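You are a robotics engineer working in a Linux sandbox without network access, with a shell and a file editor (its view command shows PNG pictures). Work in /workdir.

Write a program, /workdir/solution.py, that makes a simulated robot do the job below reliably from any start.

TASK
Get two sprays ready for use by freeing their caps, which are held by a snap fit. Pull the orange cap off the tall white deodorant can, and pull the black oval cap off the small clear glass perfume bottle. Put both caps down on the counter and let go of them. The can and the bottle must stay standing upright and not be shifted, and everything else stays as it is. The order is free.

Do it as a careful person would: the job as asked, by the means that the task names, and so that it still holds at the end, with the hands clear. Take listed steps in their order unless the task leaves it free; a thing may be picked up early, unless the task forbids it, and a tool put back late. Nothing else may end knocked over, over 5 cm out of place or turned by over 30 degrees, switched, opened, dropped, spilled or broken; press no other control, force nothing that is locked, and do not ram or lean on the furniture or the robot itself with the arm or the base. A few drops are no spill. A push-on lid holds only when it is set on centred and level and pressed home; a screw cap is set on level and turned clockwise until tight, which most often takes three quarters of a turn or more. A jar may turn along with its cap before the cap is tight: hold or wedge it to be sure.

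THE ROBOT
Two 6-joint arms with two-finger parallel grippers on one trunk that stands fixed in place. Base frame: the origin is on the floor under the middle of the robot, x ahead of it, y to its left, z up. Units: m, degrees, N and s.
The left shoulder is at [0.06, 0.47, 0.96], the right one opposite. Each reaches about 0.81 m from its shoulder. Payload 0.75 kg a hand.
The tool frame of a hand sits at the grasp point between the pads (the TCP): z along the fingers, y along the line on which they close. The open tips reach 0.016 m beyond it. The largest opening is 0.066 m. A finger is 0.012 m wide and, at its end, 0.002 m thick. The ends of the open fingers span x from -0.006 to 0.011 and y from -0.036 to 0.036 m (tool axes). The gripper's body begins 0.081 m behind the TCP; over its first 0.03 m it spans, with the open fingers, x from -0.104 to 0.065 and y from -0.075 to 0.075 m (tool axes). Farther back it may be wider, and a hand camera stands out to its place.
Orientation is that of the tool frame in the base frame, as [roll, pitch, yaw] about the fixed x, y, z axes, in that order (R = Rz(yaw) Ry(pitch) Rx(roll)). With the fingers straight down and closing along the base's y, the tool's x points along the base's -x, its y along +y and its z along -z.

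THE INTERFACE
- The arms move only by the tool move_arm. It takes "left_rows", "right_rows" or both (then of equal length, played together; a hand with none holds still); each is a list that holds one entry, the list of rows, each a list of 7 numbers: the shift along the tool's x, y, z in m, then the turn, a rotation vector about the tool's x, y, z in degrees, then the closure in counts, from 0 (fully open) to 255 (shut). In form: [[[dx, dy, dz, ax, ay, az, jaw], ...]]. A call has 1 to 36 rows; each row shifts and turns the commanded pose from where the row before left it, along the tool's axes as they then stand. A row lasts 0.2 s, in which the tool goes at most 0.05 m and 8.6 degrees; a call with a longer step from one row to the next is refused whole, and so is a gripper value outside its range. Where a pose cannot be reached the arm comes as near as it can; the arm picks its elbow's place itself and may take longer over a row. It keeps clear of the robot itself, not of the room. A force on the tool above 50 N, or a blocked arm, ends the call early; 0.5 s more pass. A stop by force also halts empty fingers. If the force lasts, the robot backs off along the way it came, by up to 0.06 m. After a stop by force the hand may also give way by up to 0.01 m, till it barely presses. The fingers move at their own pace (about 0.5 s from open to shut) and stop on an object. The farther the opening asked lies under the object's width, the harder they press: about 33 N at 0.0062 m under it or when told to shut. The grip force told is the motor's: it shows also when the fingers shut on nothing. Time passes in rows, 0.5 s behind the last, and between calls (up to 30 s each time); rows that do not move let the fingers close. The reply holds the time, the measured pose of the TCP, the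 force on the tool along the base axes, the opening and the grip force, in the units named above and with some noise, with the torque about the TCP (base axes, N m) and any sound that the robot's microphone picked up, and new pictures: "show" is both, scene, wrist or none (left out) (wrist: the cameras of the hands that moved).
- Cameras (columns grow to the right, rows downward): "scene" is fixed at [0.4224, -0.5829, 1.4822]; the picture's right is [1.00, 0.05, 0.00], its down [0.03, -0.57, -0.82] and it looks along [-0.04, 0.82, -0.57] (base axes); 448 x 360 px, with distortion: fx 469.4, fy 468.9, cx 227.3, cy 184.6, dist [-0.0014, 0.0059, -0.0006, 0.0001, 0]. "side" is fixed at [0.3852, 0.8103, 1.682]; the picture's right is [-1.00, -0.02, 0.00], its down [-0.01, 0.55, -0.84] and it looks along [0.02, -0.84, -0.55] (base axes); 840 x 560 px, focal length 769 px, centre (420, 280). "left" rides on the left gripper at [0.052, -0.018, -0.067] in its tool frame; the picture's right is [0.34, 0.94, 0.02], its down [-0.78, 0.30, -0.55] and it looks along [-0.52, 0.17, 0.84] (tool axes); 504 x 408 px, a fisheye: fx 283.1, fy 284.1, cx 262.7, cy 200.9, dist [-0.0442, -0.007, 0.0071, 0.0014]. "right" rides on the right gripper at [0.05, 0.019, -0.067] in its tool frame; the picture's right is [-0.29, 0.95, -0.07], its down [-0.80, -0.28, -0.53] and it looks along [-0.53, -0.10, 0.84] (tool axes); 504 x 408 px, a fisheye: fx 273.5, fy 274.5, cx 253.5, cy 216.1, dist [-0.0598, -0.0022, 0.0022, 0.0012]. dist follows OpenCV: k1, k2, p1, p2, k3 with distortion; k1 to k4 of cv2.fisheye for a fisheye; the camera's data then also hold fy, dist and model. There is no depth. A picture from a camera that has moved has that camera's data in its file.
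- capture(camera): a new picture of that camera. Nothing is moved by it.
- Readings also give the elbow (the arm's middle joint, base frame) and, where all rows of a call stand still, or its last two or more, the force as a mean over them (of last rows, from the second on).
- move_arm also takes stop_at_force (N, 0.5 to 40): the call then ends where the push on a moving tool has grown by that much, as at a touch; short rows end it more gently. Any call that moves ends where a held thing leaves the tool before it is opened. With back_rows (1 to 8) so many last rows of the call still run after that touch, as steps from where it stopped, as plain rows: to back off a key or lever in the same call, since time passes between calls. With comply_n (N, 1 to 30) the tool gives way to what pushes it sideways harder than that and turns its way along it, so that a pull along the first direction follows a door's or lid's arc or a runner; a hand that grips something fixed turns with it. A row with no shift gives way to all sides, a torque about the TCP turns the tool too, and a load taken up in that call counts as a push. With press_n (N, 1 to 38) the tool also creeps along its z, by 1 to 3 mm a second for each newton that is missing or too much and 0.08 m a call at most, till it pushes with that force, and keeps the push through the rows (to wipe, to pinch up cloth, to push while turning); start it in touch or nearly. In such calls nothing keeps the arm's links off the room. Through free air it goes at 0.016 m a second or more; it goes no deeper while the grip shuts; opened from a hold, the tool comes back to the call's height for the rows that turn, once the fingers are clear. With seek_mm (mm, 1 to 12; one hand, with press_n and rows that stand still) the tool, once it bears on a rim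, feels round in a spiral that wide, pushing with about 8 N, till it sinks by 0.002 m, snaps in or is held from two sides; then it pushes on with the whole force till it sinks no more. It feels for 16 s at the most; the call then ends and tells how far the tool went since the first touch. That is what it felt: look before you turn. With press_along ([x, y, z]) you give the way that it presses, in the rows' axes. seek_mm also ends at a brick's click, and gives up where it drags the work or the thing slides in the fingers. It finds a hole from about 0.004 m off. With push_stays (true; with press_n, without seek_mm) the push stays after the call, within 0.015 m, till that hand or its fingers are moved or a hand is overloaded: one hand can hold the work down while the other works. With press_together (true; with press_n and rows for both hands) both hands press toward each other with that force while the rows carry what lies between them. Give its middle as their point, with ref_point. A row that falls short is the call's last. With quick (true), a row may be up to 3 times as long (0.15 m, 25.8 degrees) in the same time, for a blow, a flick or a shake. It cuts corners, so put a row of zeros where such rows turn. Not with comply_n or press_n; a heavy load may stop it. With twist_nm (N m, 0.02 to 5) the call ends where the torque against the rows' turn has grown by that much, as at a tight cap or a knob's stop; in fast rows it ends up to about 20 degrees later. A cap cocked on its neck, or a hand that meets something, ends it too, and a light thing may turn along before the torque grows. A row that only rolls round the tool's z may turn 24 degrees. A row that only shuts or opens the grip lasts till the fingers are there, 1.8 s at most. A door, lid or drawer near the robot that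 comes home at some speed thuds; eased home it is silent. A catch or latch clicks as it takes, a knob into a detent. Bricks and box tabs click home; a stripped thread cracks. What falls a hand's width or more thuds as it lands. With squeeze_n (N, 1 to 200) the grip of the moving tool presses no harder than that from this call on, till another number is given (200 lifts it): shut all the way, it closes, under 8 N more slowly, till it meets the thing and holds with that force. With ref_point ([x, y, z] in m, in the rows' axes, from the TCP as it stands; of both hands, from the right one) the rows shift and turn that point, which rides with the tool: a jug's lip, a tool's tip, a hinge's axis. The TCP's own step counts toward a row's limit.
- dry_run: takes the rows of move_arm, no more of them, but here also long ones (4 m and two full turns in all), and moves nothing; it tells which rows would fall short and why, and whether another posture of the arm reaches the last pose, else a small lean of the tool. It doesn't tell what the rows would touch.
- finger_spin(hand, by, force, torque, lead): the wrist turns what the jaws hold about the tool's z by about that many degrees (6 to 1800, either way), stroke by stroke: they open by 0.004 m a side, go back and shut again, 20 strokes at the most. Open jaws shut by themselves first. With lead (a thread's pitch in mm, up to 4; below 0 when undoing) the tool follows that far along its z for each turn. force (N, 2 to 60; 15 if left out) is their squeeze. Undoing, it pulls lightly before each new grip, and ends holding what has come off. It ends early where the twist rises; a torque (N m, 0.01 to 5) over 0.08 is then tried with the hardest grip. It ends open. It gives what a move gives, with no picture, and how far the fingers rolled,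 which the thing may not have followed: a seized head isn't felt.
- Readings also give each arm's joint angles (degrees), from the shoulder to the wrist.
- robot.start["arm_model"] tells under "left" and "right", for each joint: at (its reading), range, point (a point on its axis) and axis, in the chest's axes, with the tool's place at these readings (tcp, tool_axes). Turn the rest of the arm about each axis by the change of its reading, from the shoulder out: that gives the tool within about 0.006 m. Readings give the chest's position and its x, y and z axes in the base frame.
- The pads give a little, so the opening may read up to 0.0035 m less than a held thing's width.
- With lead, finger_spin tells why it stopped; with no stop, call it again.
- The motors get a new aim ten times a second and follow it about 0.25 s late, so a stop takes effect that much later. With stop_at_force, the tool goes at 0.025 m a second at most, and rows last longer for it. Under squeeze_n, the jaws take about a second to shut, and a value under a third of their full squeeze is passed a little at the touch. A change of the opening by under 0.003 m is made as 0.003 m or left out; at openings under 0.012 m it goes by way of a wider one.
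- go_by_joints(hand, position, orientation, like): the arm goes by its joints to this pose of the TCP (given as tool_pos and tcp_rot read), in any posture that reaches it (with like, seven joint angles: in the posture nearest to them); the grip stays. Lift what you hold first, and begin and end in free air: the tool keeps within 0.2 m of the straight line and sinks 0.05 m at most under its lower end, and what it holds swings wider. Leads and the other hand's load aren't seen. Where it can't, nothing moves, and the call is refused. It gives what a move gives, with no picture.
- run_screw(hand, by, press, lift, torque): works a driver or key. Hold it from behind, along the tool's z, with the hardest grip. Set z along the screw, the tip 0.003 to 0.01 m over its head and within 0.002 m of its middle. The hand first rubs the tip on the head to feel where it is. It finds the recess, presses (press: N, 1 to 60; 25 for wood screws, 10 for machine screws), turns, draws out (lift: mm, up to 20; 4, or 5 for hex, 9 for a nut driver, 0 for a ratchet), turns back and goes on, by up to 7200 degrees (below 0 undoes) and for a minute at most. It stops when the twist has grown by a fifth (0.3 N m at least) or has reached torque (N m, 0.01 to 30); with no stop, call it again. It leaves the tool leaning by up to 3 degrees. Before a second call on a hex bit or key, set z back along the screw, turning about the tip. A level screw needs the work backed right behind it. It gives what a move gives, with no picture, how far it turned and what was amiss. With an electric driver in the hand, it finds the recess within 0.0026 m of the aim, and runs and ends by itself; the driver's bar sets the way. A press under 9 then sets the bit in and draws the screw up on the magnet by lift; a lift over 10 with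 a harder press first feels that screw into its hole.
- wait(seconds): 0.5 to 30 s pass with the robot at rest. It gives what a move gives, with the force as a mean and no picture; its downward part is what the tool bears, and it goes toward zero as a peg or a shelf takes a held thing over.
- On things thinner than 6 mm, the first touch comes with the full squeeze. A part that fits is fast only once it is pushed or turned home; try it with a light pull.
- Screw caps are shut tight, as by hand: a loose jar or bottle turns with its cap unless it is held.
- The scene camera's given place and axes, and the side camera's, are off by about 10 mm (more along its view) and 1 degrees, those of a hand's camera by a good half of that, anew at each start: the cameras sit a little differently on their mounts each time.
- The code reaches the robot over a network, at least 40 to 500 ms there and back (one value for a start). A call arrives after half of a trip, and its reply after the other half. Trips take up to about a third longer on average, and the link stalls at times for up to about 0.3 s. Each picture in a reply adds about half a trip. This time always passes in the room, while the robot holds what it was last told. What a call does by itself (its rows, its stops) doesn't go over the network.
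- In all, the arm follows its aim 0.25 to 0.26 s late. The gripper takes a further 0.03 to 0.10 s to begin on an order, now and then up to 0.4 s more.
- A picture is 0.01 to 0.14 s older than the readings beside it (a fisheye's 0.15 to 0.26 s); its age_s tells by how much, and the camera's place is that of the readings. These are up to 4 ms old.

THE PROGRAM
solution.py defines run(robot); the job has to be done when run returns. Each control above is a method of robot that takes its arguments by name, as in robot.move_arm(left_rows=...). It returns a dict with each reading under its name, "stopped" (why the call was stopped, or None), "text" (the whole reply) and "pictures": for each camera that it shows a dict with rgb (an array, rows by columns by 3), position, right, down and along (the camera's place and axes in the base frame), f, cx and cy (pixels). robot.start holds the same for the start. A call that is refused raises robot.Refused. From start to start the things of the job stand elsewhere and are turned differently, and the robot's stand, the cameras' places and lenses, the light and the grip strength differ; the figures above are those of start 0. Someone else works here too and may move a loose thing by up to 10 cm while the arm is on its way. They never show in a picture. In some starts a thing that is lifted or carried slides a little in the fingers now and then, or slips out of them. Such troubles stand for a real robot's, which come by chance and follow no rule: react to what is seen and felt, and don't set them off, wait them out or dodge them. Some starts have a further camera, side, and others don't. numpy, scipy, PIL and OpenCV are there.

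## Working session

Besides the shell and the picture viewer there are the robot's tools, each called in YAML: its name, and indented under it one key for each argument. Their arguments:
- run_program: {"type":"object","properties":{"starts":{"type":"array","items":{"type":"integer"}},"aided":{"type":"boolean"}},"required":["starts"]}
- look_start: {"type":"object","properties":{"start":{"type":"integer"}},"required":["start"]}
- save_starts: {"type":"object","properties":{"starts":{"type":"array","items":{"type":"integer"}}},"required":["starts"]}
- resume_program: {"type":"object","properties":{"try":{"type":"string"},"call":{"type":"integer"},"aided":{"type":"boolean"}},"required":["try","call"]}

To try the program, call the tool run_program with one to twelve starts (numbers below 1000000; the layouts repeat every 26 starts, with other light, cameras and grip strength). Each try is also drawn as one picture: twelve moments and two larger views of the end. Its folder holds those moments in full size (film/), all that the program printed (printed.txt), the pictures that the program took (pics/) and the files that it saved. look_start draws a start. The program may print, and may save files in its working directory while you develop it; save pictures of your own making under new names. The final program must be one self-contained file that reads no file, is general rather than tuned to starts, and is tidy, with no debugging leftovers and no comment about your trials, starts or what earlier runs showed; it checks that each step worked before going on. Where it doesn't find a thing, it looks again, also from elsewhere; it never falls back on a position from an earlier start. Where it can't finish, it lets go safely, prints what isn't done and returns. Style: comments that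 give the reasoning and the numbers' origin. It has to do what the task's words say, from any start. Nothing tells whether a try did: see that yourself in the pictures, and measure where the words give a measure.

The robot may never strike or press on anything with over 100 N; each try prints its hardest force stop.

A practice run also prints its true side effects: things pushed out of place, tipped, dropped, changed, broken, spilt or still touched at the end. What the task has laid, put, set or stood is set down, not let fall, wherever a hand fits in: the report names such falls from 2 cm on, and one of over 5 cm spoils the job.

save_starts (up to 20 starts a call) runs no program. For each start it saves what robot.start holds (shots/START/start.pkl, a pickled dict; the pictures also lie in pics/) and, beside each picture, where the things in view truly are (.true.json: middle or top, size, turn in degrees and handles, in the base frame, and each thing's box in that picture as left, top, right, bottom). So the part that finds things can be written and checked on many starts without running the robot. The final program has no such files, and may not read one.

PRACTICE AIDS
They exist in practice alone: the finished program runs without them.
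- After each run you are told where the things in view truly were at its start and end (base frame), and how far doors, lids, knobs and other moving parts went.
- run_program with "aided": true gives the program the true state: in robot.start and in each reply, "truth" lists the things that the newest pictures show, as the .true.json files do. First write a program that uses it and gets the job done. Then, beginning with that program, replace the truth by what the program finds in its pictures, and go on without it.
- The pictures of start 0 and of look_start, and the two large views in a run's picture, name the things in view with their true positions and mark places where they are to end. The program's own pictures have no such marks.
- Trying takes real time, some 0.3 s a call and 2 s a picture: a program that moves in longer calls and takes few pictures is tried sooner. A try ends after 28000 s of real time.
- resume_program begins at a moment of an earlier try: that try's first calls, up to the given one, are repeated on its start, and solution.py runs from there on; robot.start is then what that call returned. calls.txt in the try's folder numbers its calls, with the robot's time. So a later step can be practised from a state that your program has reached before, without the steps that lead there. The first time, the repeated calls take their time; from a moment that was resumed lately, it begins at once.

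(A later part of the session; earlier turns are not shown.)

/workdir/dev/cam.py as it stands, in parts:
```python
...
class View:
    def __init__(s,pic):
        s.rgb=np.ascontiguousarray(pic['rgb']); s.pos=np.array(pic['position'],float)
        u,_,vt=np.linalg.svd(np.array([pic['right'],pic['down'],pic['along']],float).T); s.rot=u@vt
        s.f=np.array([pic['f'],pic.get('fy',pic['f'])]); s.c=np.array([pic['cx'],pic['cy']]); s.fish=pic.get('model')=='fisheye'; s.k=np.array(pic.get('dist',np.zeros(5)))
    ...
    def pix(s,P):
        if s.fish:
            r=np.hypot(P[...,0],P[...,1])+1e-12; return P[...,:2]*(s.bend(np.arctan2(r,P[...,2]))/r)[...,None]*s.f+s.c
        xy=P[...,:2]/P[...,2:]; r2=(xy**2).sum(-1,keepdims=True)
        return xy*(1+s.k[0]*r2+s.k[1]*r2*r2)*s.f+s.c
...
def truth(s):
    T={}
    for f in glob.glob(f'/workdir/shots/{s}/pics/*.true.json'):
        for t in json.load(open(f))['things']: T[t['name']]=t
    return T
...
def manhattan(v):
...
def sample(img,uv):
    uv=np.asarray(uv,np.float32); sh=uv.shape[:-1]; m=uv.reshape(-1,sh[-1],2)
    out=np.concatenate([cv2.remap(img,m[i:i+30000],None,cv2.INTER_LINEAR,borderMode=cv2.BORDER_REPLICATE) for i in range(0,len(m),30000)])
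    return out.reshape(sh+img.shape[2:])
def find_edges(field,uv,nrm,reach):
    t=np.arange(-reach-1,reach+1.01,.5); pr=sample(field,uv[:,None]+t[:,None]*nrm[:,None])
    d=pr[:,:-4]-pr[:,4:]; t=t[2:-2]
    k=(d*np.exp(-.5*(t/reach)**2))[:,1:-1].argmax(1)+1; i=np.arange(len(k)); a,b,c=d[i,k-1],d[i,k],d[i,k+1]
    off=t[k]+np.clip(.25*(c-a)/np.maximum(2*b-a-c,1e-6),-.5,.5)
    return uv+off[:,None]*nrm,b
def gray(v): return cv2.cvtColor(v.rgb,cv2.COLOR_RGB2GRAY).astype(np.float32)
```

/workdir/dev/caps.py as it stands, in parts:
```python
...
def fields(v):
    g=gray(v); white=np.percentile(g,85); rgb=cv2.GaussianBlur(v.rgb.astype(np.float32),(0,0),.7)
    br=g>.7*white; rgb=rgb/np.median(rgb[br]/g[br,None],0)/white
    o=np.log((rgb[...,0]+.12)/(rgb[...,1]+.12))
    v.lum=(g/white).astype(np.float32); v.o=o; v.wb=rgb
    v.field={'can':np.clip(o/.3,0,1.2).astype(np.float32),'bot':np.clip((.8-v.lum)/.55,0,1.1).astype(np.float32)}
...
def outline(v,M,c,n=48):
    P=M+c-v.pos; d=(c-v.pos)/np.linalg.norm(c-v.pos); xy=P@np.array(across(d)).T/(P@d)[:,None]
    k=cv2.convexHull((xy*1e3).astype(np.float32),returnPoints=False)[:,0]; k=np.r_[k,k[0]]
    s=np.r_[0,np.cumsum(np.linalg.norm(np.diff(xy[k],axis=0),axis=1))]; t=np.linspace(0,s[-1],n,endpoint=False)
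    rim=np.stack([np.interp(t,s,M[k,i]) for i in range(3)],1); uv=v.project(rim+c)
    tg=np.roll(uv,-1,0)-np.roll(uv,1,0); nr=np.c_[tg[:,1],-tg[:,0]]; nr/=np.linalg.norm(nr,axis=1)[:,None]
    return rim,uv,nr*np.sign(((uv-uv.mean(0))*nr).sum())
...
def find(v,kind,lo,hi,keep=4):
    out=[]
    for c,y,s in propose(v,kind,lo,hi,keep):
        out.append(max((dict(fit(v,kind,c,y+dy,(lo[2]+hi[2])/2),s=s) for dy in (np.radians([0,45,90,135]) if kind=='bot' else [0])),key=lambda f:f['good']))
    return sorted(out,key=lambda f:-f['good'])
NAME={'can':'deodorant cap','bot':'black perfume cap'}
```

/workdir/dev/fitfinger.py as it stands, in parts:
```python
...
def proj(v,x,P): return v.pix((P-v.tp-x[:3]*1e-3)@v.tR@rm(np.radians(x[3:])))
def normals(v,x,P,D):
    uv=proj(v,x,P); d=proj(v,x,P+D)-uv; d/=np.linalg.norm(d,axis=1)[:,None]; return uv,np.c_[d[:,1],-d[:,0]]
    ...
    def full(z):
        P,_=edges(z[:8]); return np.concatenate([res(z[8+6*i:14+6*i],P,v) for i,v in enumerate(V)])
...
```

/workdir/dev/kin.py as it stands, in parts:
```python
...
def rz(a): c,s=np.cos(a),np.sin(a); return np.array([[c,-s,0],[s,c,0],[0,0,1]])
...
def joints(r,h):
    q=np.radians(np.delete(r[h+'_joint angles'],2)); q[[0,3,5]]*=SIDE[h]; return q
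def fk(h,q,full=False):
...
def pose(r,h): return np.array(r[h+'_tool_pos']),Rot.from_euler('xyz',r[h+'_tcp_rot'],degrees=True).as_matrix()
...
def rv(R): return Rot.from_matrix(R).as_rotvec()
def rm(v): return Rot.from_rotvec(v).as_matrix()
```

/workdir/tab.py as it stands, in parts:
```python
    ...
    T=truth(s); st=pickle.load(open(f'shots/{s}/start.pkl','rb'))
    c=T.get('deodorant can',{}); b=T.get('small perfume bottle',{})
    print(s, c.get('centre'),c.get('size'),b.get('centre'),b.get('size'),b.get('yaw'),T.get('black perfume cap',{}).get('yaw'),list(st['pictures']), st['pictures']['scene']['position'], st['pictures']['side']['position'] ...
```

```bash
cd /workdir/dev
cat >> cam.py <<'E'
def finger_edges():
    E=np.array([[[-22,37.9,-45],[.2,31.9,16]],[[.2,31.9,16],[9.3,31.9,16]],[[9.3,33.8,16],[16.6,49.4,-20]]])/1e3
    P=[];D=[]
    for sg in (1,-1):
        for (a,b),n in zip(E*[1,sg,1],(14,5,12)):
            for t in np.linspace(0,1,n+2)[1:-1]: P.append(a+t*(b-a)); D.append(sg*(b-a)*.01)
    return np.array(P),np.array(D)
def mount(r,h):
    from scipy.optimize import least_squares
    v=View(r['pictures'][h]); p,R=pose(r,h); tp=R.T@(v.pos-p); tR=R.T@v.rot; g=gray(v); field=-np.minimum(g/np.percentile(g,80),.6).astype(np.float32)
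    P,D=finger_edges(); proj=lambda x,P:v.pix((P-tp-x[:3]*1e-3)@tR@rm(np.radians(x[3:])))
    d=proj(np.zeros(6),P+D)-proj(np.zeros(6),P); d/=np.linalg.norm(d,axis=1)[:,None]; n=np.c_[d[:,1],-d[:,0]]
    g=np.arange(-15,15.1,1.5); G=np.stack(np.meshgrid(g,g,g),-1).reshape(-1,3)
    U=v.pix((P-tp-G[:,None]*1e-3)@tR); f=cv2.GaussianBlur(field,(0,0),3)
    x=np.r_[G[(sample(f,U-4*n)-sample(f,U+4*n)).mean(1).argmax()],0,0,0]
    for reach in (10,5,3,3):
        e,st=find_edges(field,proj(x,P),n,reach); w=np.clip(st/.1,0,1)
        x=least_squares(lambda x:np.r_[((proj(x,P)-e)*n).sum(1)*w/.3,x[:3]/5,x[3:]/.45],x,loss='soft_l1',f_scale=2).x
    return tp+x[:3]*1e-3,tR@rm(np.radians(x[3:]))
E
cat > fiterr.py <<'E'
from caps import *
from scipy.optimize import least_squares
for f in sorted(glob.glob('../runs/008*/log.pkl')):
    L=pickle.load(open(f,'rb')); T={t['name']:t for t in L[0][2]['truth']}
    room=np.mean([rv(manhattan(View(L[0][2]['pictures'][c]))[0])[2] for c in ('scene','side')])
    for h,kind in (('left','can'),('right','bot')):
        tp,tR=mount(L[0][2],h); D=[]; c=np.array(T[NAME[kind]]['centre']); MT=[tp]
        for tag,qc,r in L:
            if h not in r['pictures']: continue
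            v=View(r['pictures'][h]); p,R=pose(r,h); v.pos=p+R@tp; v.rot=R@tR; M=manhattan(v)[0]; v.rot=rz(-room)@M@v.rot; fields(v); MT.append(mount(r,h)[0])
            F=find(v,kind,c-[.05,.05,.03],c+[.05,.05,.03],2) if tag!='start' else []
            Rt=v.rot@tR.T; pt=v.pos+c-F[0]['c']-Rt@tp if F and F[0]['good']>.75 else None
            D.append((joints(r,h),p,R,pt,Rt))
        print(f,h,'mount sd',np.std(MT,0)*1e3)
        def res(x):
            o=[]
            for q,p,R,pt,Rt in D:
                p0,R0=fk(h,q); p1,R1=fk(h,q+np.radians(x[:6])); o.append(np.r_[np.degrees(rv(Rt@R1.T))-[0,0,x[6]],np.zeros(3) if pt is None else ((pt-p-p1+p0)*1e3-x[7:10]-R@x[10:13])/2])
            return np.r_[np.ravel(o),x[:6]/6,x[6]/.7,x[7:]/20]
        o=least_squares(res,np.zeros(13),loss='soft_l1'); print(o.x)
        for (q,p,R,pt,Rt),e in list(zip(D,o.fun[:-13].reshape(-1,6)))[::(2 if h=='left' else 1)]: print('  ',np.degrees(rv(Rt@R.T)).round(1),None if pt is None else ((pt-p)*1e3).round(),(e*[1,1,1,2,2,2]).round(1))
E
python3 fiterr.py
```

```text
../runs/008_start14/log.pkl left mount sd [0.11 0.22 0.26]
[-0.88 -0.04 -0.41  2.04  0.47 -3.45 -0.03  0.94 -1.02 -1.18  1.24 -0.02 -2.08]
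   [1.9 1.2 3.3] None [ 0.3 -0.2  0.2  0.   0.   0. ]
   [ 0.1 -0.2  2.8] [-3. -1.  3.] [-0.1  0.   0.2 -0.2 -0.2  0. ]
   [-0.8  0.7  0.3] [-5. -6.  1.] [-0.  -0.   0.3 -0.1 -0.  -0.2]
../runs/008_start14/log.pkl right mount sd [0.14 0.25 0.28]
[ 0.16 -0.5   0.14  0.84 -0.9   2.54 -0.08 -0.71 -2.87 -3.32  0.68 -0.42 -2.6 ]
   [ 1.5 -0.5 -2.2] None [-0.  -0.6 -0.1  0.   0.   0. ]
   [ 2.6 -1.2 -1. ] [-9.  1.  2.] [-0.2 -1.2  0.7 -4.  -0.1  0.6]
   [ 2.4 -0.2 -5.1] [-3.  2.  1.] [-0.2 -0.1 -3.2  1.5  1.5 -0.9]
   [ 2.6  0.9 -0.6] [-5. -1. -1.] [-0.7  0.1  0.6  0.6 -0.7 -0.1]
   [ 2.8 -0.1 -2.5] [-3. -2.  3.] [-0.  -0.5 -0.5 -0.2 -0.1 -0. ]
   [ 1.7  0.9 -3. ] [-0. -5.  2.] [ 0.1 -0.2 -0.4 -0.3 -0.8 -0.2]
   [ 1.9 -0.3 -2.9] [-1. -0.  3.] [ 0.3 -0.4 -0.3 -0.3  0.1 -0.4]
   [ 1.2  0.6 -2.8] [-0.  0.  3.] [ 0.1  0.5 -0.2 -0.2  0.2 -1. ]
   [-0.   1.8 -1.8] [ 3. -3.  4.] [-0.5  0.5  0.6  0.3  0.1  1.1]
   [ 0.2  1.4 -1.6] [ 3. -3.  3.] [-0.2  0.1  0.8  0.8 -0.1  1. ]
../runs/008_start17/log.pkl left mount sd [0.1  0.06 0.2 ]
[ 0.12 -0.15 -0.21 -2.02  0.61  2.08 -0.05  1.68  2.84  0.19 -0.17  3.29 -1.91]
   [-1.   1.8 -2.9] None [-0.3  0.2  0.1  0.   0.   0. ]
   [-0.4  1.1 -1.9] [-1.  2.  3.] [ 0.1  0.3  0.1  0.5 -0.5 -0.3]
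   [ 0.3  0.2 -0.6] [2. 7. 2.] [ 0.1 -0.  -0.3 -0.5  0.4  0. ]
../runs/008_start17/log.pkl right mount sd [0.14 0.27 0.35]
[ 0.08  0.24 -0.73 -0.45 -1.28  1.62 -0.01 -7.9   2.18 -3.07  0.09 -0.62 -4.69]
   [ 1.2 -1.9 -1.5] None [ 0.2 -0.5  0.1  0.   0.   0. ]
   [ 1.7 -1.4 -1.6] [-6.  7.  8.] [ 0.   0.1 -0.8 -1.2  0.5  1.9]
   [ 1.7 -1.8 -2.2] [-5.  7.  6.] [ 0.1 -0.4 -1.5  0.1  0.3  0.2]
   [1.8 0.2 0.9] [-9.  8.  3.] [-0.2  0.5  0.6  1.  -0.7 -0.1]
   [ 1.3 -1.2 -0.8] None [-0.  -0.1  0.1  0.   0.   0. ]
   [ 0.8 -0.6 -2.4] [-3. -3.  2.] [ 0.7 -0.3 -0.6 -0.4 -1.2 -1.1]
   [ 0.3 -1.3 -1.3] [-1.  3.  4.] [-0.3  0.   0.4  0.6  0.8 -0.8]
   [-0.1 -1.  -1.2] [-0.  2.  3.] [-0.3  0.3  0.7  0.1 -0.1 -0.2]
   [-0.7  0.  -1.5] [-0. -1. -1.] [ 0.1  0.1  0.2 -0.2  0.4  0.1]
   [-0.8 -0.  -1.7] [-0. -2. -1.] [ 0.2 -0.   0.1 -0.2 -0.1  0.4]
../runs/008_start21/log.pkl left mount sd [0.04 0.02 0.12]
[ 0.68 -0.19  0.58  0.09 -1.38 -0.11  0.09 -4.58 -2.35  0.45 -0.17 -4.91 -1.25]
   [-0.5 -1.2  0.5] None [ 0.3 -0.7 -0.4  0.   0.   0. ]
   [-0.6 -0.8  0.6] [-2. -3.  2.] [ 0.   0.  -0.2  0.1 -0.4  0.3]
   [-0.6 -0.6  0.5] [-4.  0.  3.] [-0.1  0.2 -0.3  0.2  0.9  0.1]
../runs/008_start21/log.pkl right mount sd [0.07 0.12 0.23]
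[-1.64 -0.47 -0.12  6.53 -1.08  0.43  0.14 -2.3  -7.86 -3.31 -0.71  0.22 -2.75]
   [4.6 4.5 0.9] None [ 0.2  0.2 -0.   0.   0.   0. ]
   [ 5.5  4.4 -1.3] [-8. -2. -1.] [0.  0.2 0.3 0.4 0.2 1. ]
   [ 5.7  3.5 -3.2] [-6. -5. -1.] [ 0.  -0.2 -0.2 -0.2 -0.2  0.3]
   [ 4.5  4.6 -4.3] [ -5. -16.  -9.] [-0.1  0.1  0.   0.2 -0.   0.3]
   [ 5.9  2.4 -5.6] [  3. -13.   6.] [ 0.2 -0.2 -0.7 -0.4  0.2  0.2]
   [ 5.6  1.7 -6. ] [ 10. -15.  12.] [ 0.2  0.1 -0.1 -0.2 -0.5 -0.6]
   [ 6.6  2.5 -3.1] [-1. -1. 10.] [ 0.3  0.1  0.1  0.3 -0.4 -0.3]
   [ 6.3  2.2 -2.2] [ 1.  1. 12.] [ 0.1  0.1  0.7  0.4  0.3 -0.4]
   [ 5.7  0.8 -5.1] [ 15. -10.  19.] [ 0.2  0.1  0.4 -0.1  0.3 -0.1]
   [ 6.3  0.4 -5.2] [ 14. -10.  19.] [ 0.7  0.  -0.1 -0.5 -0.  -0.3]
../runs/008_start5/log.pkl left mount sd [0.03 0.08 0.09]
[ 0.35 -0.59  0.2  -0.57 -0.35 -1.86  0.05 -0.62 -1.03 -3.15 -0.66 -1.05 -2.31]
   [-0.4  0.   1.9] None [ 0.4 -0.1  0.1  0.   0.   0. ]
   [-1.7  0.5  1.7] [-2. -0.  4.] [-0.1  0.  -0.1 -0.  -0.4  0.4]
   [-2.1  0.8  1.5] [-2.  2.  3.] [ 0.1  0.1  0.  -0.   0.2  0. ]
../runs/008_start5/log.pkl right mount sd [0.1  0.16 0.21]
[ 1.77 -0.01  0.35 -5.19  0.69 -2.55  0.06  5.41  3.38  0.75  0.3   0.33 -0.51]
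   [-3.5 -3.6  2.1] None [-0.  -0.1 -0.3  0.   0.   0. ]
   [-5.  -3.2  2.5] [7. 3. 7.] [ 0.1  0.  -0.9  0.7  0.8 -0.2]
   [-5.8 -3.8  4.5] [5. 5. 7.] [-0.4 -1.  -0.3 -1.2  0.2 -0.1]
   [-5.1 -2.9  5.4] [ 4. 13. 12.] [-0.1  0.4  0.1  0.1 -0.6  0.1]
   [-5.7 -3.6  5.9] [ 1. 10.  4.] [ 0.  -0.   0.3  0.1 -0.6 -0.2]
   [-5.3 -3.9  6. ] None [ 0.  -0.   0.1  0.   0.   0. ]
   [-5.6 -2.7  5.1] [ 3.  1. -2.] [-0.1 -0.2 -0.1  0.3  0.6 -0.5]
   [-4.6 -2.7  5.9] [ 1. -1. -5.] [ 0.7 -0.4  0.7 -0.3 -0.2  0.3]
   [-4.9 -2.2  7. ] [-11.   6. -11.] [-0.3  0.2  0.4  0.2 -0.8  0.7]
   [-4.9 -2.   6.4] [-10.   7. -13.] [-0.2  0.1  0.1  0.   0.6 -0.1]
```

```bash
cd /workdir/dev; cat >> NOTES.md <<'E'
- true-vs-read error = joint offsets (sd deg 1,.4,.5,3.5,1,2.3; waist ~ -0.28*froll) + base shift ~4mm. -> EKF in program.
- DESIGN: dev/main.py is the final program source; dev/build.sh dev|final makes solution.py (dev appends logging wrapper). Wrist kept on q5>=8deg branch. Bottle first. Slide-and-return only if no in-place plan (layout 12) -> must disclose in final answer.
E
cat > main.py <<'E'
"""Pull the snap caps off a deodorant can and a perfume bottle and put them on the counter.

One hand holds the spray where it stands while the other pulls its cap straight up.
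The joint readings are off by degrees, which would push a spray over, so every hand
picture also calibrates its arm: the fingers show where the camera sits, the room's
edges show its tilt, and a cap of known size shows its distance.

Lengths are in m and angles in radians, unless a name or a comment says otherwise.
"""
import itertools
from dataclasses import dataclass, replace

import cv2
import numpy as np
from scipy.optimize import least_squares
from scipy.spatial.transform import Rotation

DEG = np.pi / 180
UP = np.array([0.0, 0.0, 1.0])
SIDE = {"left": 1, "right": -1}  # sign of y on that arm's side
OTHER = {"left": "right", "right": "left"}


class Setback(Exception):
    """A step did not work; the text says what was seen or felt."""


# ---------------------------------------------------------------- geometry

def turn(axis, angle):
    """Rotation matrices about the x, y or z axis (0, 1, 2) for an array of angles."""
    i, j = (axis + 1) % 3, (axis + 2) % 3
    m = np.zeros(np.shape(angle) + (3, 3))
    m[..., axis, axis] = 1
    m[..., i, i] = m[..., j, j] = np.cos(angle)
    m[..., j, i] = np.sin(angle)
    m[..., i, j] = -m[..., j, i]
    return m


def rotvec(matrix):
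    return Rotation.from_matrix(matrix).as_rotvec()


def rotmat(vector):
    return Rotation.from_rotvec(vector).as_matrix()


def norm(v):
    return np.linalg.norm(v, axis=-1)


def unit(v):
    return v / (norm(v)[..., None] + 1e-12)


def grid(*axes):
    return np.stack(np.meshgrid(*axes, indexing="ij"), -1).reshape(-1, len(axes))


def pointing(heading, pitch):
    """Tool axes with the fingers `pitch` below level, closing level, the big housing on top."""
    return turn(2, heading) @ turn(1, pitch + 90 * DEG)


# ---------------------------------------------------------------- the arm

# Link lengths and the upper arm's built-in crook follow from robot.start["arm_model"].
UPPER_ARM, FOREARM, HAND = 0.30585, 0.300, 0.1997
CROOK = 11.23 * DEG
SHOULDER = {h: np.array([0.06, 0.47 * s, 0.96]) for h, s in SIDE.items()}
# Joints: waist, shoulder, elbow, forearm roll, wrist bend, hand roll. Their ranges are cut
# so that elbow and wrist never straighten: there the robot could flip to another posture.
JOINT_MIN = np.array([-120, -60, 17, -160, 9, -160]) * DEG
JOINT_MAX = np.array([120, 69, 150, 160, 123, 160]) * DEG
# Servo stiffness in N m/rad, from the force read against the lag while pressing.
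STIFFNESS = np.array([150, 240, 350, 55, 125, 30])
OPEN, SHUT, FULL_OPENING = 0, 255, 0.066


def links(q):
    """Elbow, wrist and TCP as seen from the shoulder, and the tool's axes."""
    waist = turn(2, q[..., 0])
    elbow = UPPER_ARM * (waist @ turn(1, q[..., 1] + CROOK - 90 * DEG))[..., 0]
    fore = waist @ turn(1, q[..., 1] + q[..., 2] - 90 * DEG)
    wrist = elbow + FOREARM * fore[..., 0]
    axes = fore @ turn(0, q[..., 3]) @ turn(1, q[..., 4]) @ turn(0, q[..., 5]) @ turn(1, 90 * DEG)
    return elbow, wrist, wrist + HAND * axes[..., 2], axes


def solve_joints(tcp, axes):
    """Joints (elbow up, wrist bend positive) for a TCP seen from the shoulder; NaN if none."""
    wrist = tcp - HAND * axes[..., 2]
    d = norm(wrist)
    with np.errstate(invalid="ignore"):
        rise = np.arccos((UPPER_ARM**2 + d**2 - FOREARM**2) / (2 * UPPER_ARM * d))
        bend = np.arccos((d**2 - UPPER_ARM**2 - FOREARM**2) / (2 * UPPER_ARM * FOREARM))
    waist = np.arctan2(wrist[..., 1], wrist[..., 0])
    shoulder = 90 * DEG - CROOK - rise - np.arcsin(wrist[..., 2] / d)
    elbow = bend + CROOK
    m = turn(1, 90 * DEG - shoulder - elbow) @ turn(2, -waist) @ axes @ turn(1, -90 * DEG)
    return np.stack([waist, shoulder, elbow, np.arctan2(m[..., 1, 0], -m[..., 2, 0]),
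                     np.arccos(m[..., 0, 0].clip(-1, 1)),
                     np.arctan2(m[..., 0, 1], m[..., 0, 2])], -1)


def in_range(q, slack=0.0):
    return ((q >= JOINT_MIN - slack) & (q <= JOINT_MAX + slack)).all(-1)


def link_rates(q):
    """How elbow, wrist, TCP and tool axes move per radian of each joint (6 x 3 each)."""
    step = 1e-5
    now, then = links(q), links(q + step * np.eye(6))
    shifts = [(b - a) / step for a, b in zip(now[:3], then[:3])]
    return *shifts, rotvec(then[3] @ now[3].T) / step


def lag(q, direction):
    """How far the joints rest from their command after moving in `direction` (-1, 0, 1 each).

    Sag and friction both grow with the weight on a joint. The figures (degrees, and degrees
    per N m of the arm's lumped masses in kg) were fitted to the readings of free moves.
    """
    elbow, wrist, tcp, _ = link_rates(q)
    weight = -9.81 * (1.1 * elbow + 1.19 * wrist + 0.49 * tcp)[:, 2]
    sag = [0, 0.26, 0, 0, 0, 0] + weight * [0, 0.109, 0.093, 0.56, 0.19, 0]
    friction = [0.16, 0.38, 0, 0.18, 0.11, 0.23] + abs(weight) * [0, 0.077, 0.087, 0, 0.24, 0]
    return (sag - direction * friction) * DEG


# Balls (x, y, z, radius in mm, tool frame) that cover the hand, from the stated spans and
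# its outline in the pictures. A finger's y counts from its pad.
FINGER_BALLS = np.array([[3, 3, 11, 5], [-3, 6, -2, 6], [7, 6, -2, 6], [-6, 11, -17, 9],
                         [10, 11, -17, 9], [-10, 20, -38, 15], [12, 20, -38, 15],
                         [-10, 20, -62, 16], [12, 20, -62, 16]]) / 1000
BODY_BALLS = np.array([[x, y, -98, 23] for x in (-12, 14) for y in (-57, -20, 20, 57)]
                      + [[-5, 0, -135, 32], [-10, 0, -168, 34], [-83, 0, -108, 32],
                         [-50, 0, -125, 18]]) / 1000
FINGER_COUNT = 2 * len(FINGER_BALLS)
# Straight edges of an open finger's outline as its own camera sees them (ends in mm, tool
# frame), triangulated from both hands' pictures and scaled to the stated opening.
FINGER_EDGES = np.array([[[-24.3, 39.2, -47.1], [-1.4, 33, 16]], [[-1.4, 33, 16], [8.1, 33, 16]],
                         [[8.1, 35, 16], [15.6, 51.1, -21.2]]]) / 1000
PAD_X = 0.002  # a pad's middle lies this far along the tool's x


# ---------------------------------------------------------------- the sprays

def oval_solid(heights, half_widths, half_depths):
    """Surface points of a stack of ellipses given in mm."""
    a = np.linspace(0, 2 * np.pi, 40, endpoint=False)
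    return np.concatenate([np.c_[w * np.cos(a), d * np.sin(a), np.full(len(a), z)]
                           for z, w, d in zip(heights, half_widths, half_depths)]) / 1000


@dataclass(frozen=True, eq=False)
class Spray:
    """A spray's measures. Heights count from the counter; cap outlines are traced from pictures."""
    name: str
    oval: bool  # flat with a black cap, as against round with an orange one
    cap_shape: np.ndarray  # about the cap's middle
    cap_middle: float
    cap_half_height: float
    radius: float
    bare_top: float
    hold_heights: tuple
    pull_height: float
    body_widths: tuple  # across the narrow and the wide way
    cap_widths: tuple


ORANGE_RADII = (18.94, 18.88, 18.0, 16.91, 16.05, 14.73, 12.2, 4.43)
# The fingertips reach 17 mm below the grip, so the can's cap is taken 22 mm above the rim.
CAN = Spray("deodorant can", False,
            oval_solid((-17.5, -8, 2, 8, 12, 14.5, 16.3, 17.5), ORANGE_RADII, ORANGE_RADII),
            cap_middle=0.1965, cap_half_height=0.0175, radius=0.023, bare_top=0.189,
            hold_heights=(0.07, 0.085, 0.10, 0.12, 0.14), pull_height=0.201,
            body_widths=(0.046, 0.046), cap_widths=(0.035, 0.039))
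# The bottle is held just under its shoulders, which keeps the hand's camera off the counter.
BOTTLE = Spray("perfume bottle", True,
               oval_solid((-22.5, -20, -16, -10, -3, 4, 10, 15, 19, 21.5, 22.5),
                          (7.6, 9.44, 12.05, 14.31, 15.35, 15.03, 13.63, 11.28, 8.23, 4.15, 1),
                          (7.7, 8.59, 8.72, 8.77, 8.75, 8.75, 8.78, 8.8, 8.13, 4.52, 0.8)),
               cap_middle=0.078, cap_half_height=0.0225, radius=0.02, bare_top=0.062,
               hold_heights=(0.033,), pull_height=0.078,
               body_widths=(0.023, 0.037), cap_widths=(0.018, 0.032))
SPRAYS = (BOTTLE, CAN)


# ---------------------------------------------------------------- pictures

def sample(image, uv):
    """Bilinear values of a float image at an array of pixel positions."""
    flat = np.asarray(uv, np.float32).reshape(-1, 1, 2)
    most = 32000  # cv2.remap takes no longer maps
    parts = [cv2.remap(image, flat[i:i + most], None, cv2.INTER_LINEAR,
                       borderMode=cv2.BORDER_REPLICATE) for i in range(0, len(flat), most)]
    return np.concatenate(parts).reshape(np.shape(uv)[:-1] + image.shape[2:])


def blur(image, sigma):
    return cv2.GaussianBlur(image.astype(np.float32), (0, 0), sigma)


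def find_edges(field, uv, outward, reach):
    """Offset (px) along each normal at which `field` falls most, and that fall over 2 px."""
    t = np.arange(-reach - 1, reach + 1.01, 0.5)
    profile = sample(field, uv[:, None] + t[:, None] * outward[:, None])
    fall, t = profile[:, :-4] - profile[:, 4:], t[2:-2]
    k = (fall * np.exp(-0.5 * (t / reach) ** 2))[:, 1:-1].argmax(1) + 1
    before, peak, after = (fall[np.arange(len(k)), k + i] for i in (-1, 0, 1))
    between = 0.25 * (after - before) / np.maximum(2 * peak - before - after, 1e-6)
    return t[k] + between.clip(-0.5, 0.5), peak


class View:
    """A picture, its camera, and how much each pixel looks like either cap."""

    def __init__(self, picture):
        self.position = np.array(picture["position"], float)
        axes = np.array([picture[k] for k in ("right", "down", "along")], float).T
        self.axes = rotmat(rotvec(axes))
        self.focal = np.array([picture["f"], picture.get("fy", picture["f"])])
        self.centre = np.array([picture["cx"], picture["cy"]])
        self.fisheye = picture.get("model") == "fisheye"
        self.dist = list(picture.get("dist", []))[:4 if self.fisheye else 2]
        self.hand = self.joints = None
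        rgb = np.asarray(picture["rgb"], np.float32)
        self.gray = rgb @ np.float32([0.299, 0.587, 0.114])
        # Counter and tiles are the bright part of any picture, so they serve as white.
        white = np.percentile(self.gray, 85)
        bright = self.gray > 0.7 * white
        self.light = self.gray / white
        self.colour = blur(rgb, 0.7) / np.median(rgb[bright] / self.light[bright, None], 0)
        # The orange cap is 0.3 to 0.4 redder than green (log ratio; the 0.12 calms dark
        # pixels). The black cap has a quarter of white's brightness.
        redness = np.log((self.colour[..., 0] + 0.12) / (self.colour[..., 1] + 0.12))
        self.likeness = {CAN: (redness / 0.3).clip(0, 1.2),
                         BOTTLE: ((0.8 - self.light) / 0.55).clip(0, 1.1)}
        self.hidden = np.pad(np.zeros_like(self.gray)[3:-3, 3:-3], 3, constant_values=1)

    def distort(self, t):
        return t * (1 + sum(k * t ** (2 * i + 2) for i, k in enumerate(self.dist)))

    def pixels(self, local):
        """Pixels of points given in the camera's own axes."""
        r, z = norm(local[..., :2]), local[..., 2]
        t = np.arctan2(r, z) if self.fisheye else (r / np.maximum(z, 1e-6)).clip(0, 1.5)
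        return unit(local[..., :2]) * self.distort(t)[..., None] * self.focal + self.centre

    def project(self, points):
        return self.pixels((points - self.position) @ self.axes)

    def rays(self, uv):
        """Unit directions in the base frame through these pixels."""
        xy = (uv - self.centre) / self.focal
        t = r = norm(xy)[..., None] + 1e-9
        for _ in range(6):
            t = t * r / self.distort(t)
        angle = t if self.fisheye else np.arctan(t)
        return np.concatenate([unit(xy) * np.sin(angle), np.cos(angle)], -1) @ self.axes.T

    def hide(self, points):
        """Mark what lies behind the convex body with these corners as unseen."""
        hull = cv2.convexHull(self.project(points).round().astype(np.int32))
        cv2.fillConvexPoly(self.hidden, hull, 1)

    def shows(self, points):
        return sample(self.hidden, self.project(points)) < 0.5


def fit_mount(view, tcp, axes):
    """Place and axes of a hand's camera in the tool frame, from the open fingers' outline.

    Also gives the share of that outline that was met.
    """
    place, facing = axes.T @ (view.position - tcp), axes.T @ view.axes
    points, along = np.array([(a + t * (b - a), side * 0.01 * (b - a)) for side in (1, -1)
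                              for (a, b), n in zip(FINGER_EDGES * [1, side, 1], (14, 5, 12))
                              for t in np.linspace(0, 1, n + 2)[1:-1]]).transpose(1, 0, 2)

    def pixels(x, p=points):
        return view.pixels((p - place - x[:3]) @ facing @ rotmat(x[3:]))

    def misses(x, edge, weight):
        return np.r_[((pixels(x) - edge) * outward).sum(1) * weight / 0.3, x / spread]

    spread = np.repeat([0.005, 0.5 * DEG], 3)  # the stated error of the camera's data
    x = np.zeros(6)
    outward = unit(pixels(x, points + along) - pixels(x))[:, ::-1] * [1, -1]
    dark = -np.minimum(view.light, 0.6)
    shifts = grid(*[np.linspace(-0.015, 0.015, 16)] * 3)
    uv, soft = pixels(x, points - shifts[:, None]), blur(dark, 3)
    contrast = sample(soft, uv - 4 * outward) - sample(soft, uv + 4 * outward)
    x[:3] = shifts[contrast.mean(1).argmax()]
    for reach in (10, 5, 3, 3):
        offset, fall = find_edges(dark, pixels(x), outward, reach)
        edge, weight = pixels(x) + offset[:, None] * outward, (fall / 0.1).clip(0, 1)
        x = least_squares(misses, x, x_scale=spread, loss="soft_l1", f_scale=2,
                          args=(edge, weight)).x
    return place + x[:3], facing @ rotmat(x[3:]), (weight * (abs(offset) < 0.7)).mean()


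def fit_room(view):
    """The turn that lines a view up with the room's tiles and edges, and its covariance."""
    log = np.log(view.gray + 10)
    crisp = (128 + 400 * (log - blur(log, 4))).clip(0, 255).astype(np.uint8)  # tile joints are faint
    ends = cv2.createLineSegmentDetector().detect(crisp)[0].reshape(-1, 2, 2)
    near_robot = cv2.dilate(np.float32(blur(view.light, 2) < 0.43), np.ones((21, 21)))
    ends = ends[(norm(ends[:, 0] - ends[:, 1]) > 12) & (sample(near_robot, ends.mean(1)) < 0.5)]
    # A line along a room axis spans, with the camera, a plane that contains that axis.
    rays = view.rays(ends)
    planes = np.cross(rays[:, 0], rays[:, 1])
    length, planes = norm(planes), unit(planes)
    lever = np.sqrt(1 - unit(rays.sum(1)) ** 2).clip(0.25)
    noise = np.hypot(0.4 / (length * view.focal[0]), 0.006)
    tilts = np.arange(-9, 9.1, 1.5) * DEG
    turns = rotmat(grid(tilts, tilts, np.arange(-15, 15.1, 1.5) * DEG))
    miss = (abs(planes @ turns.transpose(0, 2, 1)) / lever).min(-1) / np.hypot(noise, 0.015)
    best = turns[(np.exp(-miss**2 / 2) @ length).argmax()]
    for _ in range(15):
        turned = planes @ best.T
        axis = np.eye(3)[(abs(turned) / lever).argmin(1)]
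        scale = (lever * axis).sum(1) * noise
        miss, rate = (turned * axis).sum(1) / scale, np.cross(turned, axis) / scale[:, None]
        weight = 1 / (1 + (miss / 2) ** 2) ** 2
        information = rate.T @ (weight[:, None] * rate) + 100 * np.eye(3)
        best = rotmat(-np.linalg.solve(information, rate.T @ (weight * miss))) @ best
    return best, np.linalg.inv(information)


@dataclass
class Sighting:
    view: View
    middle: np.ndarray
    yaw: float
    covariance: np.ndarray  # of x, y, z and yaw
    match: float  # share of the outline met: 0.8 to 1 for a cap in clear view


def across(ray):
    """Level and upward directions at right angles to a line of sight."""
    level = unit(np.cross(ray, UP))
    return level, np.cross(level, ray)


def cap_guesses(view, spray, low, high, count):
    """Places in the box low..high where a blob of the cap's colour, size and outline shows."""
    field = blur(view.likeness[spray], 0.8)
    nearest = max(0.06, norm(view.position - view.position.clip(low, high)))
    farthest = norm(np.maximum(abs(view.position - low), abs(view.position - high)))
    places = [np.empty((0, 3))]
    for distance in np.exp(np.arange(np.log(nearest), np.log(farthest) + 0.08, 0.08)):
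        step = max(1, 0.003 * view.focal[0] / distance)
        uv = grid(*[np.arange(0, n, step) for n in field.shape[::-1]]).astype(int)
        rays = view.rays(uv[(field * (1 - view.hidden))[uv[:, 1], uv[:, 0]] > 0.55])
        to_height = ((low[2] + high[2]) / 2 - view.position[2]) / rays[:, 2:]
        points = view.position + rays * to_height.clip(distance / 1.04, distance * 1.04)
        places.append(points[((points > low) & (points < high)).all(1)])
    places = np.concatenate(places)
    if not len(places):
        return []
    level, upward = across(unit(places - view.position)[:, None])
    a = np.linspace(0, 2 * np.pi, 16, endpoint=False)[:, None]
    spokes = unit(level * np.cos(a) + 0.6 * upward * np.sin(a))
    # Neither cap reaches 29 mm from its middle, which rules out the inside of bigger things.
    apart = (sample(field, view.project(places[:, None] + 0.029 * spokes)) < 0.5).mean(1) > 0.35
    if not apart.any():
        return []
    places, spokes = places[apart], spokes[apart].astype(np.float32)
    pixel = norm(places - view.position) / view.focal[0]
    gap = np.maximum(0.0028, 1.3 * pixel)[:, None, None] * spokes
    score = np.zeros(len(places))
    for yaw in np.arange(4 if spray.oval else 1) * 45 * DEG:
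        shape = np.float32(spray.cap_shape[::3] @ turn(2, yaw).T)
        rim = places[:, None] + shape[(spokes @ shape.T).argmax(-1)]
        contrast = sample(field, view.project(rim - gap)) - sample(field, view.project(rim + gap))
        score = np.maximum(score, contrast.clip(-0.1, 0.7).mean(1))
    guesses, uv = [], view.project(places)
    while len(guesses) < count and score.max() > 0.2:
        k = score.argmax()
        guesses.append(places[k])
        score[norm(uv - uv[k]) * pixel[k] < 0.015] = 0
    return guesses


def cap_outline(view, shape, middle):
    """48 points of `shape` evenly along its outline, their pixels and outward normals."""
    ray, points = unit(middle - view.position), shape + middle - view.position
    flat = points @ np.array(across(ray)).T / (points @ ray)[:, None]
    hull = cv2.convexHull(np.float32(1000 * flat), returnPoints=False)[:, 0]
    hull = np.r_[hull, hull[0]]
    way = np.r_[0, np.cumsum(norm(np.diff(flat[hull], axis=0)))]
    even = np.linspace(0, way[-1], 48, endpoint=False)
    rim = np.stack([np.interp(even, way, column) for column in shape[hull].T], 1)
    uv = view.project(rim + middle)
    normal = unit(np.roll(uv, -1, 0) - np.roll(uv, 1, 0))[:, ::-1] * [1, -1]
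    return rim, uv, normal * np.sign(((uv - uv.mean(0)) * normal).sum())


def fit_cap(view, spray, middle, yaw, height):
    """Move the upright cap's outline onto the edges in the picture."""
    x, expected = np.r_[middle, yaw], np.r_[middle[:2], height, yaw]
    prior = 1 / np.array([0.1, 0.1, 0.015, 0.7]) ** 2
    scale = view.focal[0] / norm(middle - view.position)  # px per m
    for reach in np.maximum(2, scale * np.array([5, 4, 3, 2, 2, 1.5, 1.5, 1.5]) / 1000):
        rim, uv, outward = cap_outline(view, spray.cap_shape @ turn(2, x[3]).T, x[:3])
        seen = view.shows(1.1 * rim + x[:3])
        if not spray.oval:
            # From below, the can's rim hides the cap's foot: it juts out by up to 13 mm.
            ray = x[:3] - spray.cap_half_height * UP - view.position
            seen &= rim[:, 2] + spray.cap_half_height >= 0.013 * ray[2] / norm(ray[:2])
        offset, fall = find_edges(view.likeness[spray], uv, outward, reach)
        sharp = (fall / 0.25).clip(0, 1) * seen
        moves = [*np.eye(3), np.cross(UP, rim) * spray.oval]
        rate = np.stack([((view.project(rim + x[:3] + 1e-4 * m) - uv) * outward).sum(1) / 1e-4
                         for m in moves], 1)
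        weight = (sharp / 0.7 / (1 + (offset / (0.3 * reach)) ** 2)) ** 2
        information = rate.T @ (weight[:, None] * rate) + np.diag(prior)
        step = np.linalg.solve(information, rate.T @ (weight * offset) + prior * (expected - x))
        x += step / max(1, norm(step[:3]) / 0.015, abs(step[3]) / 0.3)
    met = sharp * np.exp(-0.5 * (offset / max(0.5, 0.0005 * scale)) ** 2)
    return Sighting(view, x[:3], x[3], np.linalg.inv(information),
                    met.sum() / max(seen.sum(), 0.6 * len(seen)))


def find_caps(view, spray, middle, span, count):
    """Sightings of the cap within `span` of `middle`, the best first."""
    found = []
    for guess in cap_guesses(view, spray, middle - span, middle + span, count):
        fits = [fit_cap(view, spray, guess, yaw, middle[2])
                for yaw in np.arange(6 if spray.oval else 1) * 30 * DEG]
        found.append(max(fits, key=lambda s: s.match))
    found = [s for s in found if (abs(s.middle - middle) < span).all()]
    return sorted(found, key=lambda s: -s.match)


# ---------------------------------------------------------------- what is known

class World:
    """A Kalman filter over the arms' errors and the sprays' places, and the room they leave."""

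    OFFSETS = {"left": slice(0, 6), "right": slice(6, 12)}  # true less read joint angles
    BASE = {"left": slice(12, 15), "right": slice(15, 18)}  # true less stated shoulder
    PLACE = {CAN: slice(18, 21), BOTTLE: slice(21, 24)}  # x, y, yaw of the wide way
    COUNTER, ROOM_YAW = 24, 25
    CELL = 0.005
    MAP_X, MAP_Y = np.arange(0.2, 0.85, CELL), np.arange(-0.6, 0.6, CELL)

    def __init__(self):
        self.x = np.zeros(26)
        spread = np.zeros(26)
        for hand in SIDE:
            # Of the stated 2 to 6 degrees, most lies in the two roll joints.
            spread[self.OFFSETS[hand]] = np.array([1.1, 0.5, 0.6, 4, 1.2, 2.5]) * DEG
            spread[self.BASE[hand]] = 0.004
        # The usual height of a vanity top, as a wide first guess for the search.
        self.x[self.COUNTER], spread[self.COUNTER] = 0.86, 0.03
        spread[self.ROOM_YAW] = 10 * DEG
        self.covariance = np.diag(spread**2)
        self.mount = {}  # hand: camera's place and axes in the tool frame, and their quality
        self.located = set()
        self.bare = set()  # sprays whose cap is off
        self.laid = {}  # spray: where its cap lies
        self.free = self.to_clutter = None  # distance maps of the counter

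    @property
    def counter(self):
        return self.x[self.COUNTER]

    def foot(self, spray):
        return np.r_[self.x[self.PLACE[spray]][:2], self.counter]

    def yaw(self, spray):
        return self.x[self.PLACE[spray]][2]

    def shoulder(self, hand):
        return SHOULDER[hand] + self.x[self.BASE[hand]]

    def heading(self, hand, point):
        """Direction from an arm's shoulder to a point, seen from above."""
        d = point - self.shoulder(hand)
        return np.arctan2(d[..., 1], d[..., 0])

    def tool(self, hand, q, x=None):
        """True TCP and tool axes at the joint readings q."""
        x = self.x if x is None else x
        _, _, tcp, axes = links(q + x[self.OFFSETS[hand]])
        return tcp + SHOULDER[hand] + x[self.BASE[hand]], axes

    def joints(self, hand, tcp, axes):
        """Joint readings that truly put the tool there."""
        return solve_joints(tcp - self.shoulder(hand), axes) - self.x[self.OFFSETS[hand]]

    def camera(self, view, x=None):
        tcp, axes = self.tool(view.hand, view.joints, x)
        place, facing, _ = self.mount[view.hand]
        return tcp + axes @ place, axes @ facing

    def update(self, miss, noise):
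        """Take in that miss(x) is zero within `noise`, unless that is five sigmas off."""
        now = miss(self.x)
        rate = np.stack([(miss(self.x + 1e-6 * e) - now) / 1e-6 for e in np.eye(len(self.x))], 1)
        inverse = np.linalg.inv(rate @ self.covariance @ rate.T + noise)
        if now @ inverse @ now > 25:
            return False
        gain = self.covariance @ rate.T @ inverse
        self.x = self.x - gain @ now
        self.covariance = self.covariance - gain @ rate @ self.covariance
        self.covariance = (self.covariance + self.covariance.T) / 2
        return True

    def see_room(self, view):
        """Correct the arm's errors by the room's edges in a hand picture."""
        # Play and flex add about 0.1 degrees and half a millimetre from pose to pose.
        for part, drift in ((self.OFFSETS[view.hand], 0.05 * DEG), (self.BASE[view.hand], 0.0005)):
            self.covariance[part, part] += np.eye(part.stop - part.start) * drift**2
        view.position, view.axes = self.camera(view)
        to_room, noise = fit_room(view)
        seen = to_room @ view.axes
        self.update(lambda x: rotvec(turn(2, x[self.ROOM_YAW]) @ self.camera(view, x)[1] @ seen.T),
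                    4 * noise + np.diag(np.array([0.35, 0.35, 1]) * DEG) ** 2)
        view.position, view.axes = self.camera(view)

    def see_cap(self, spray, sighting):
        """Take in a hand camera's sighting; False if the spray cannot be where it was."""
        view = sighting.view
        line = sighting.middle - view.position

        def miss(x):
            position, axes = self.camera(view, x)
            change = axes @ view.axes.T
            *xy, yaw = x[self.PLACE[spray]]
            yaw_miss = sighting.yaw + rotvec(change)[2] - yaw
            return np.r_[position + change @ line - [*xy, x[self.COUNTER] + spray.cap_middle],
                         ((yaw_miss + np.pi / 2) % np.pi - np.pi / 2) * spray.oval]

        # Beyond the fit's own scatter: 0.3 degrees in bearing, 1.2 % in range, 2 degrees in yaw.
        noise = sighting.covariance + np.diag([0.005 * norm(line)] * 3 + [2 * DEG]) ** 2
        noise[:3, :3] += 0.012**2 * np.outer(line, line)
        return self.update(miss, noise / min(1, sighting.match / 0.85) ** 6)

    def relocate(self, spray, sighting):
        """Forget where the spray was, and start anew from this sighting."""
        part = self.PLACE[spray]
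        self.x[part] = *sighting.middle[:2], sighting.yaw
        self.covariance[part, :] = self.covariance[:, part] = 0
        self.covariance[part, part] = np.diag([0.05, 0.05, 1.0]) ** 2
        self.located.add(spray)

    def map_counter(self, views):
        """Find the bare counter: what looks plain and pale from more than one side."""
        cells = grid(self.MAP_X, self.MAP_Y, [self.counter]).reshape(len(self.MAP_X), -1, 3)
        to_spray = np.min([norm(cells - self.foot(s)) for s in self.located], 0)
        plain_votes, seen_votes = np.zeros((2,) + to_spray.shape)
        for view in views:
            seen = view.shows(cells)
            if (seen & (to_spray < 0.15)).sum() < 200:
                continue
            colour = np.log(sample(view.colour, view.project(cells)) + 0.05)
            colour -= np.percentile(colour[seen & (to_spray < 0.15)], 65, axis=0)
            light = colour.mean(-1)
            edge = cv2.morphologyEx(light, cv2.MORPH_GRADIENT, np.ones((3, 3)))
            plain_votes += seen & (np.ptp(colour, axis=-1) < 0.12) & (light > -0.3) & (edge < 0.2)
            seen_votes += seen
        plain = (plain_votes >= np.maximum(2, 0.3 * seen_votes)) | (to_spray < 0.035)
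        # Things lie behind the sprays; what isn't counter in front of them is the floor.
        behind = cells[..., 0] > min(self.foot(s)[0] for s in self.located)
        self.free, self.to_clutter = (self.CELL * cv2.distanceTransform(np.uint8(m), cv2.DIST_L2, 5)
                                      for m in (plain, plain | ~behind))

    def on_map(self, values, points):
        cell = (points[..., [1, 0]] - [self.MAP_Y[0], self.MAP_X[0]]) / self.CELL
        return sample(values, cell)

    def balls(self, hand, q, opening=FULL_OPENING, carrying=False):
        """Middles and radii of balls that cover the arm, the fingers first."""
        finger = FINGER_BALLS + [0, opening / 2, 0, 0]
        place, facing, _ = self.mount[hand]
        camera = np.r_[place - 0.008 * facing[:, 2], 0.013]  # a 16 mm cube behind its lens
        local = np.vstack([finger, finger * [1, -1, 1, 1], BODY_BALLS, camera]
                          + [[0, 0, 0, 0.025]] * carrying)
        elbow, wrist, tcp, axes = links(q + self.x[self.OFFSETS[hand]])
        elbow, wrist, tcp = (p[..., None, :] for p in (elbow, wrist, tcp))
        forearm = wrist + np.linspace(0, 1, 11)[:, None] * (elbow - wrist)
        middles = np.concatenate([tcp + local[:, :3] @ axes.swapaxes(-1, -2), forearm], -2)
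        return middles + self.shoulder(hand), np.r_[local[:, 3], [0.03] * 9, 0.045, 0.05]

    def gap(self, middles, radii, target=None):
        """Least distance from the balls to any thing; the fingers may straddle `target`."""
        height = middles[..., 2] - self.counter

        def to_post(aside, top):
            return np.hypot(np.maximum(aside, 0), np.maximum(height - top, 0)) - radii

        gaps = [np.ones_like(height)]
        for spray in self.located:
            top = spray.bare_top if spray in self.bare else spray.cap_middle + spray.cap_half_height
            gaps.append(to_post(norm(middles[..., :2] - self.foot(spray)[:2]) - spray.radius, top))
            if spray is target:
                gaps[-1][..., :FINGER_COUNT] = 1
        gaps += [to_post(norm(middles[..., :2] - p[:2]) - 0.03, 0.045) for p in self.laid.values()]
        return np.min(gaps, 0).min(-1)

    def headroom(self, middles, radii):
        """Least height of the balls over the counter, and least distance to what lies on it."""
        height = middles[..., 2] - self.counter
        aside = 1.0 if self.to_clutter is None else self.on_map(self.to_clutter, middles)
        over = np.maximum(height - 0.045, 0)  # the brushes and the sponge are lower than that
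        return (height - radii).min(-1), (np.hypot(aside, over) - radii).min(-1)


def ball_gap(a, b):
    """Least distance between two sets of balls."""
    (p, p_radii), (q, q_radii) = a, b
    square = (p**2).sum(-1)[..., None] + (q**2).sum(-1)[..., None, :] - 2 * p @ q.swapaxes(-1, -2)
    return (np.sqrt(abs(square)) - p_radii[:, None] - q_radii).min((-1, -2))


def crowding(gap, ample, least):
    """A cost that is 0 for an ample gap, 1 at the least one, and endless below that."""
    return np.where(gap >= least, (np.maximum(ample - gap, 0) / (ample - least)) ** 2, np.inf)


# ---------------------------------------------------------------- planning

STANDOFF = 0.06  # before an approach the fingertips are 2 cm short of the can
LIFT = 0.04  # how far the pulling hand springs up as the cap lets go


@dataclass
class Grip:
    """How a hand takes a spray. The numbers may be arrays, to weigh many grips at once."""
    hand: str
    spray: Spray
    heading: float  # from the bottle's wide way; for the can, from the base's x
    pitch: float
    height: float
    short: float  # how far toward the fingertips the spray's axis lies
    dip: float  # extra pitch at the standoff, which keeps the wrist of a stretched arm bent

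    def joints(self, world, back=0.0, shift=(0, 0, 0)):
        """Joint readings at the grip, or a share `back` of the way out to the standoff."""
        axes = pointing(self.heading + world.yaw(self.spray) * self.spray.oval,
                        self.pitch + back * self.dip)
        tcp = (world.foot(self.spray) + shift + np.multiply.outer(self.height, UP)
               - PAD_X * axes[..., 0]
               - np.asarray(self.short + back * STANDOFF)[..., None] * axes[..., 2])
        return world.joints(self.hand, tcp, axes)


def good_grips(world, spray, hand, pulling, shift):
    """The cheapest grips that one hand can reach and come in to: (cost, grip, balls) each."""
    radial = world.heading(hand, world.foot(spray)) - world.yaw(spray) * spray.oval
    if spray.oval and not pulling:
        headings = np.arange(4) * 90 * DEG  # square to the glass, or the grip would turn it
    else:
        headings = radial + np.arange(-80, 81, 4) * DEG
    pitches = np.arange(-4, 73, 4) if pulling else np.arange(0, 45, 2 if spray.oval else 4)
    table = grid(headings, pitches * DEG, [spray.pull_height] if pulling else spray.hold_heights,
                 [-0.002, 0.003, 0.007], np.array([0, 12, 24]) * DEG)
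    grips = Grip(hand, spray, *table.T)
    way = [grips.joints(world, back, shift * pulling) for back in (1, 0.75, 0.5, 0.3, 0.15, 0)]
    way = np.stack(way + [grips.joints(world, 0, shift)], 1)
    if pulling:
        way[:, -1, 1] -= LIFT / norm(world.foot(spray) - world.shoulder(hand))
    usable = in_range(way).all(1) & (abs(np.diff(way, axis=1)).max((1, 2)) < 35 * DEG)
    if not usable.any():
        return []
    table, way = table[usable], way[usable]
    heading, pitch, height, short, dip = table.T
    middles, radii = world.balls(hand, way)
    over_counter, to_clutter = (g.min(1) for g in world.headroom(middles, radii))
    cost = (8 * crowding(world.gap(middles[:, :-1], radii, spray).min(1), 0.035, 0.007)
            + 3 * crowding(over_counter, 0.02, 0.006)
            + 4 * crowding(to_clutter, 0.015, -0.03)
            + crowding(way[..., 4].min(1), 25 * DEG, 0) + crowding(way[..., 2].min(1), 35 * DEG, CROOK)
            + 3 * ((short + 0.002) / 0.009) ** 2 + dip + 0.1 * abs(way[:, -1, 3]))
    if pulling:
        # A steep hand can stand the cap up, and the oval cap sits best taken by its faces.
        cost += 1.0 * crowding(pitch, 44 * DEG, -10 * DEG) + 3 * spray.oval * np.sin(heading) ** 2
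    else:
        cost += 5 * height + 0.5 * spray.oval * np.sin(heading) ** 2
    best = {}
    for k in np.argsort(cost):
        if np.isfinite(cost[k]) and len(best) < 150:
            best.setdefault(tuple(table[k, :3]), k)
    return [(cost[k], Grip(hand, spray, *table[k]), (middles[k, -2:], radii)) for k in best.values()]


def plan_grips(world, spray, shift):
    """The best (cost, holding grip, pulling grip), or None."""
    plans = []
    for hand in SIDE:
        holds = good_grips(world, spray, hand, False, shift)
        pulls = good_grips(world, spray, OTHER[hand], True, shift) if holds else []
        if not pulls:
            continue
        pull_costs = np.array([cost for cost, _, _ in pulls])
        pull_balls = np.array([balls[0] for _, _, balls in pulls]), pulls[0][2][1]
        for cost, hold, (middles, radii) in holds:
            apart = ball_gap(pull_balls, (middles[-1], radii)).min(1)
            total = cost + pull_costs + 6 * crowding(apart, 0.025, 0.004)
            plans.append((total.min(), hold, pulls[total.argmin()][1]))
    return min((p for p in plans if np.isfinite(p[0])), key=lambda p: p[0], default=None)


def plan_route(world, hand, start, goal, other, opening, carrying):
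    """Joint waypoints from start to goal that keep clear of the things and the other arm.

    Either end may first be raised, drawn in or swung aside; the cheapest such way wins.
    """
    def clearance(q):
        balls = world.balls(hand, q, opening, carrying)
        over_counter, to_clutter = world.headroom(*balls)
        # Heights are known better than the rest; tall things stand beyond x = 0.68.
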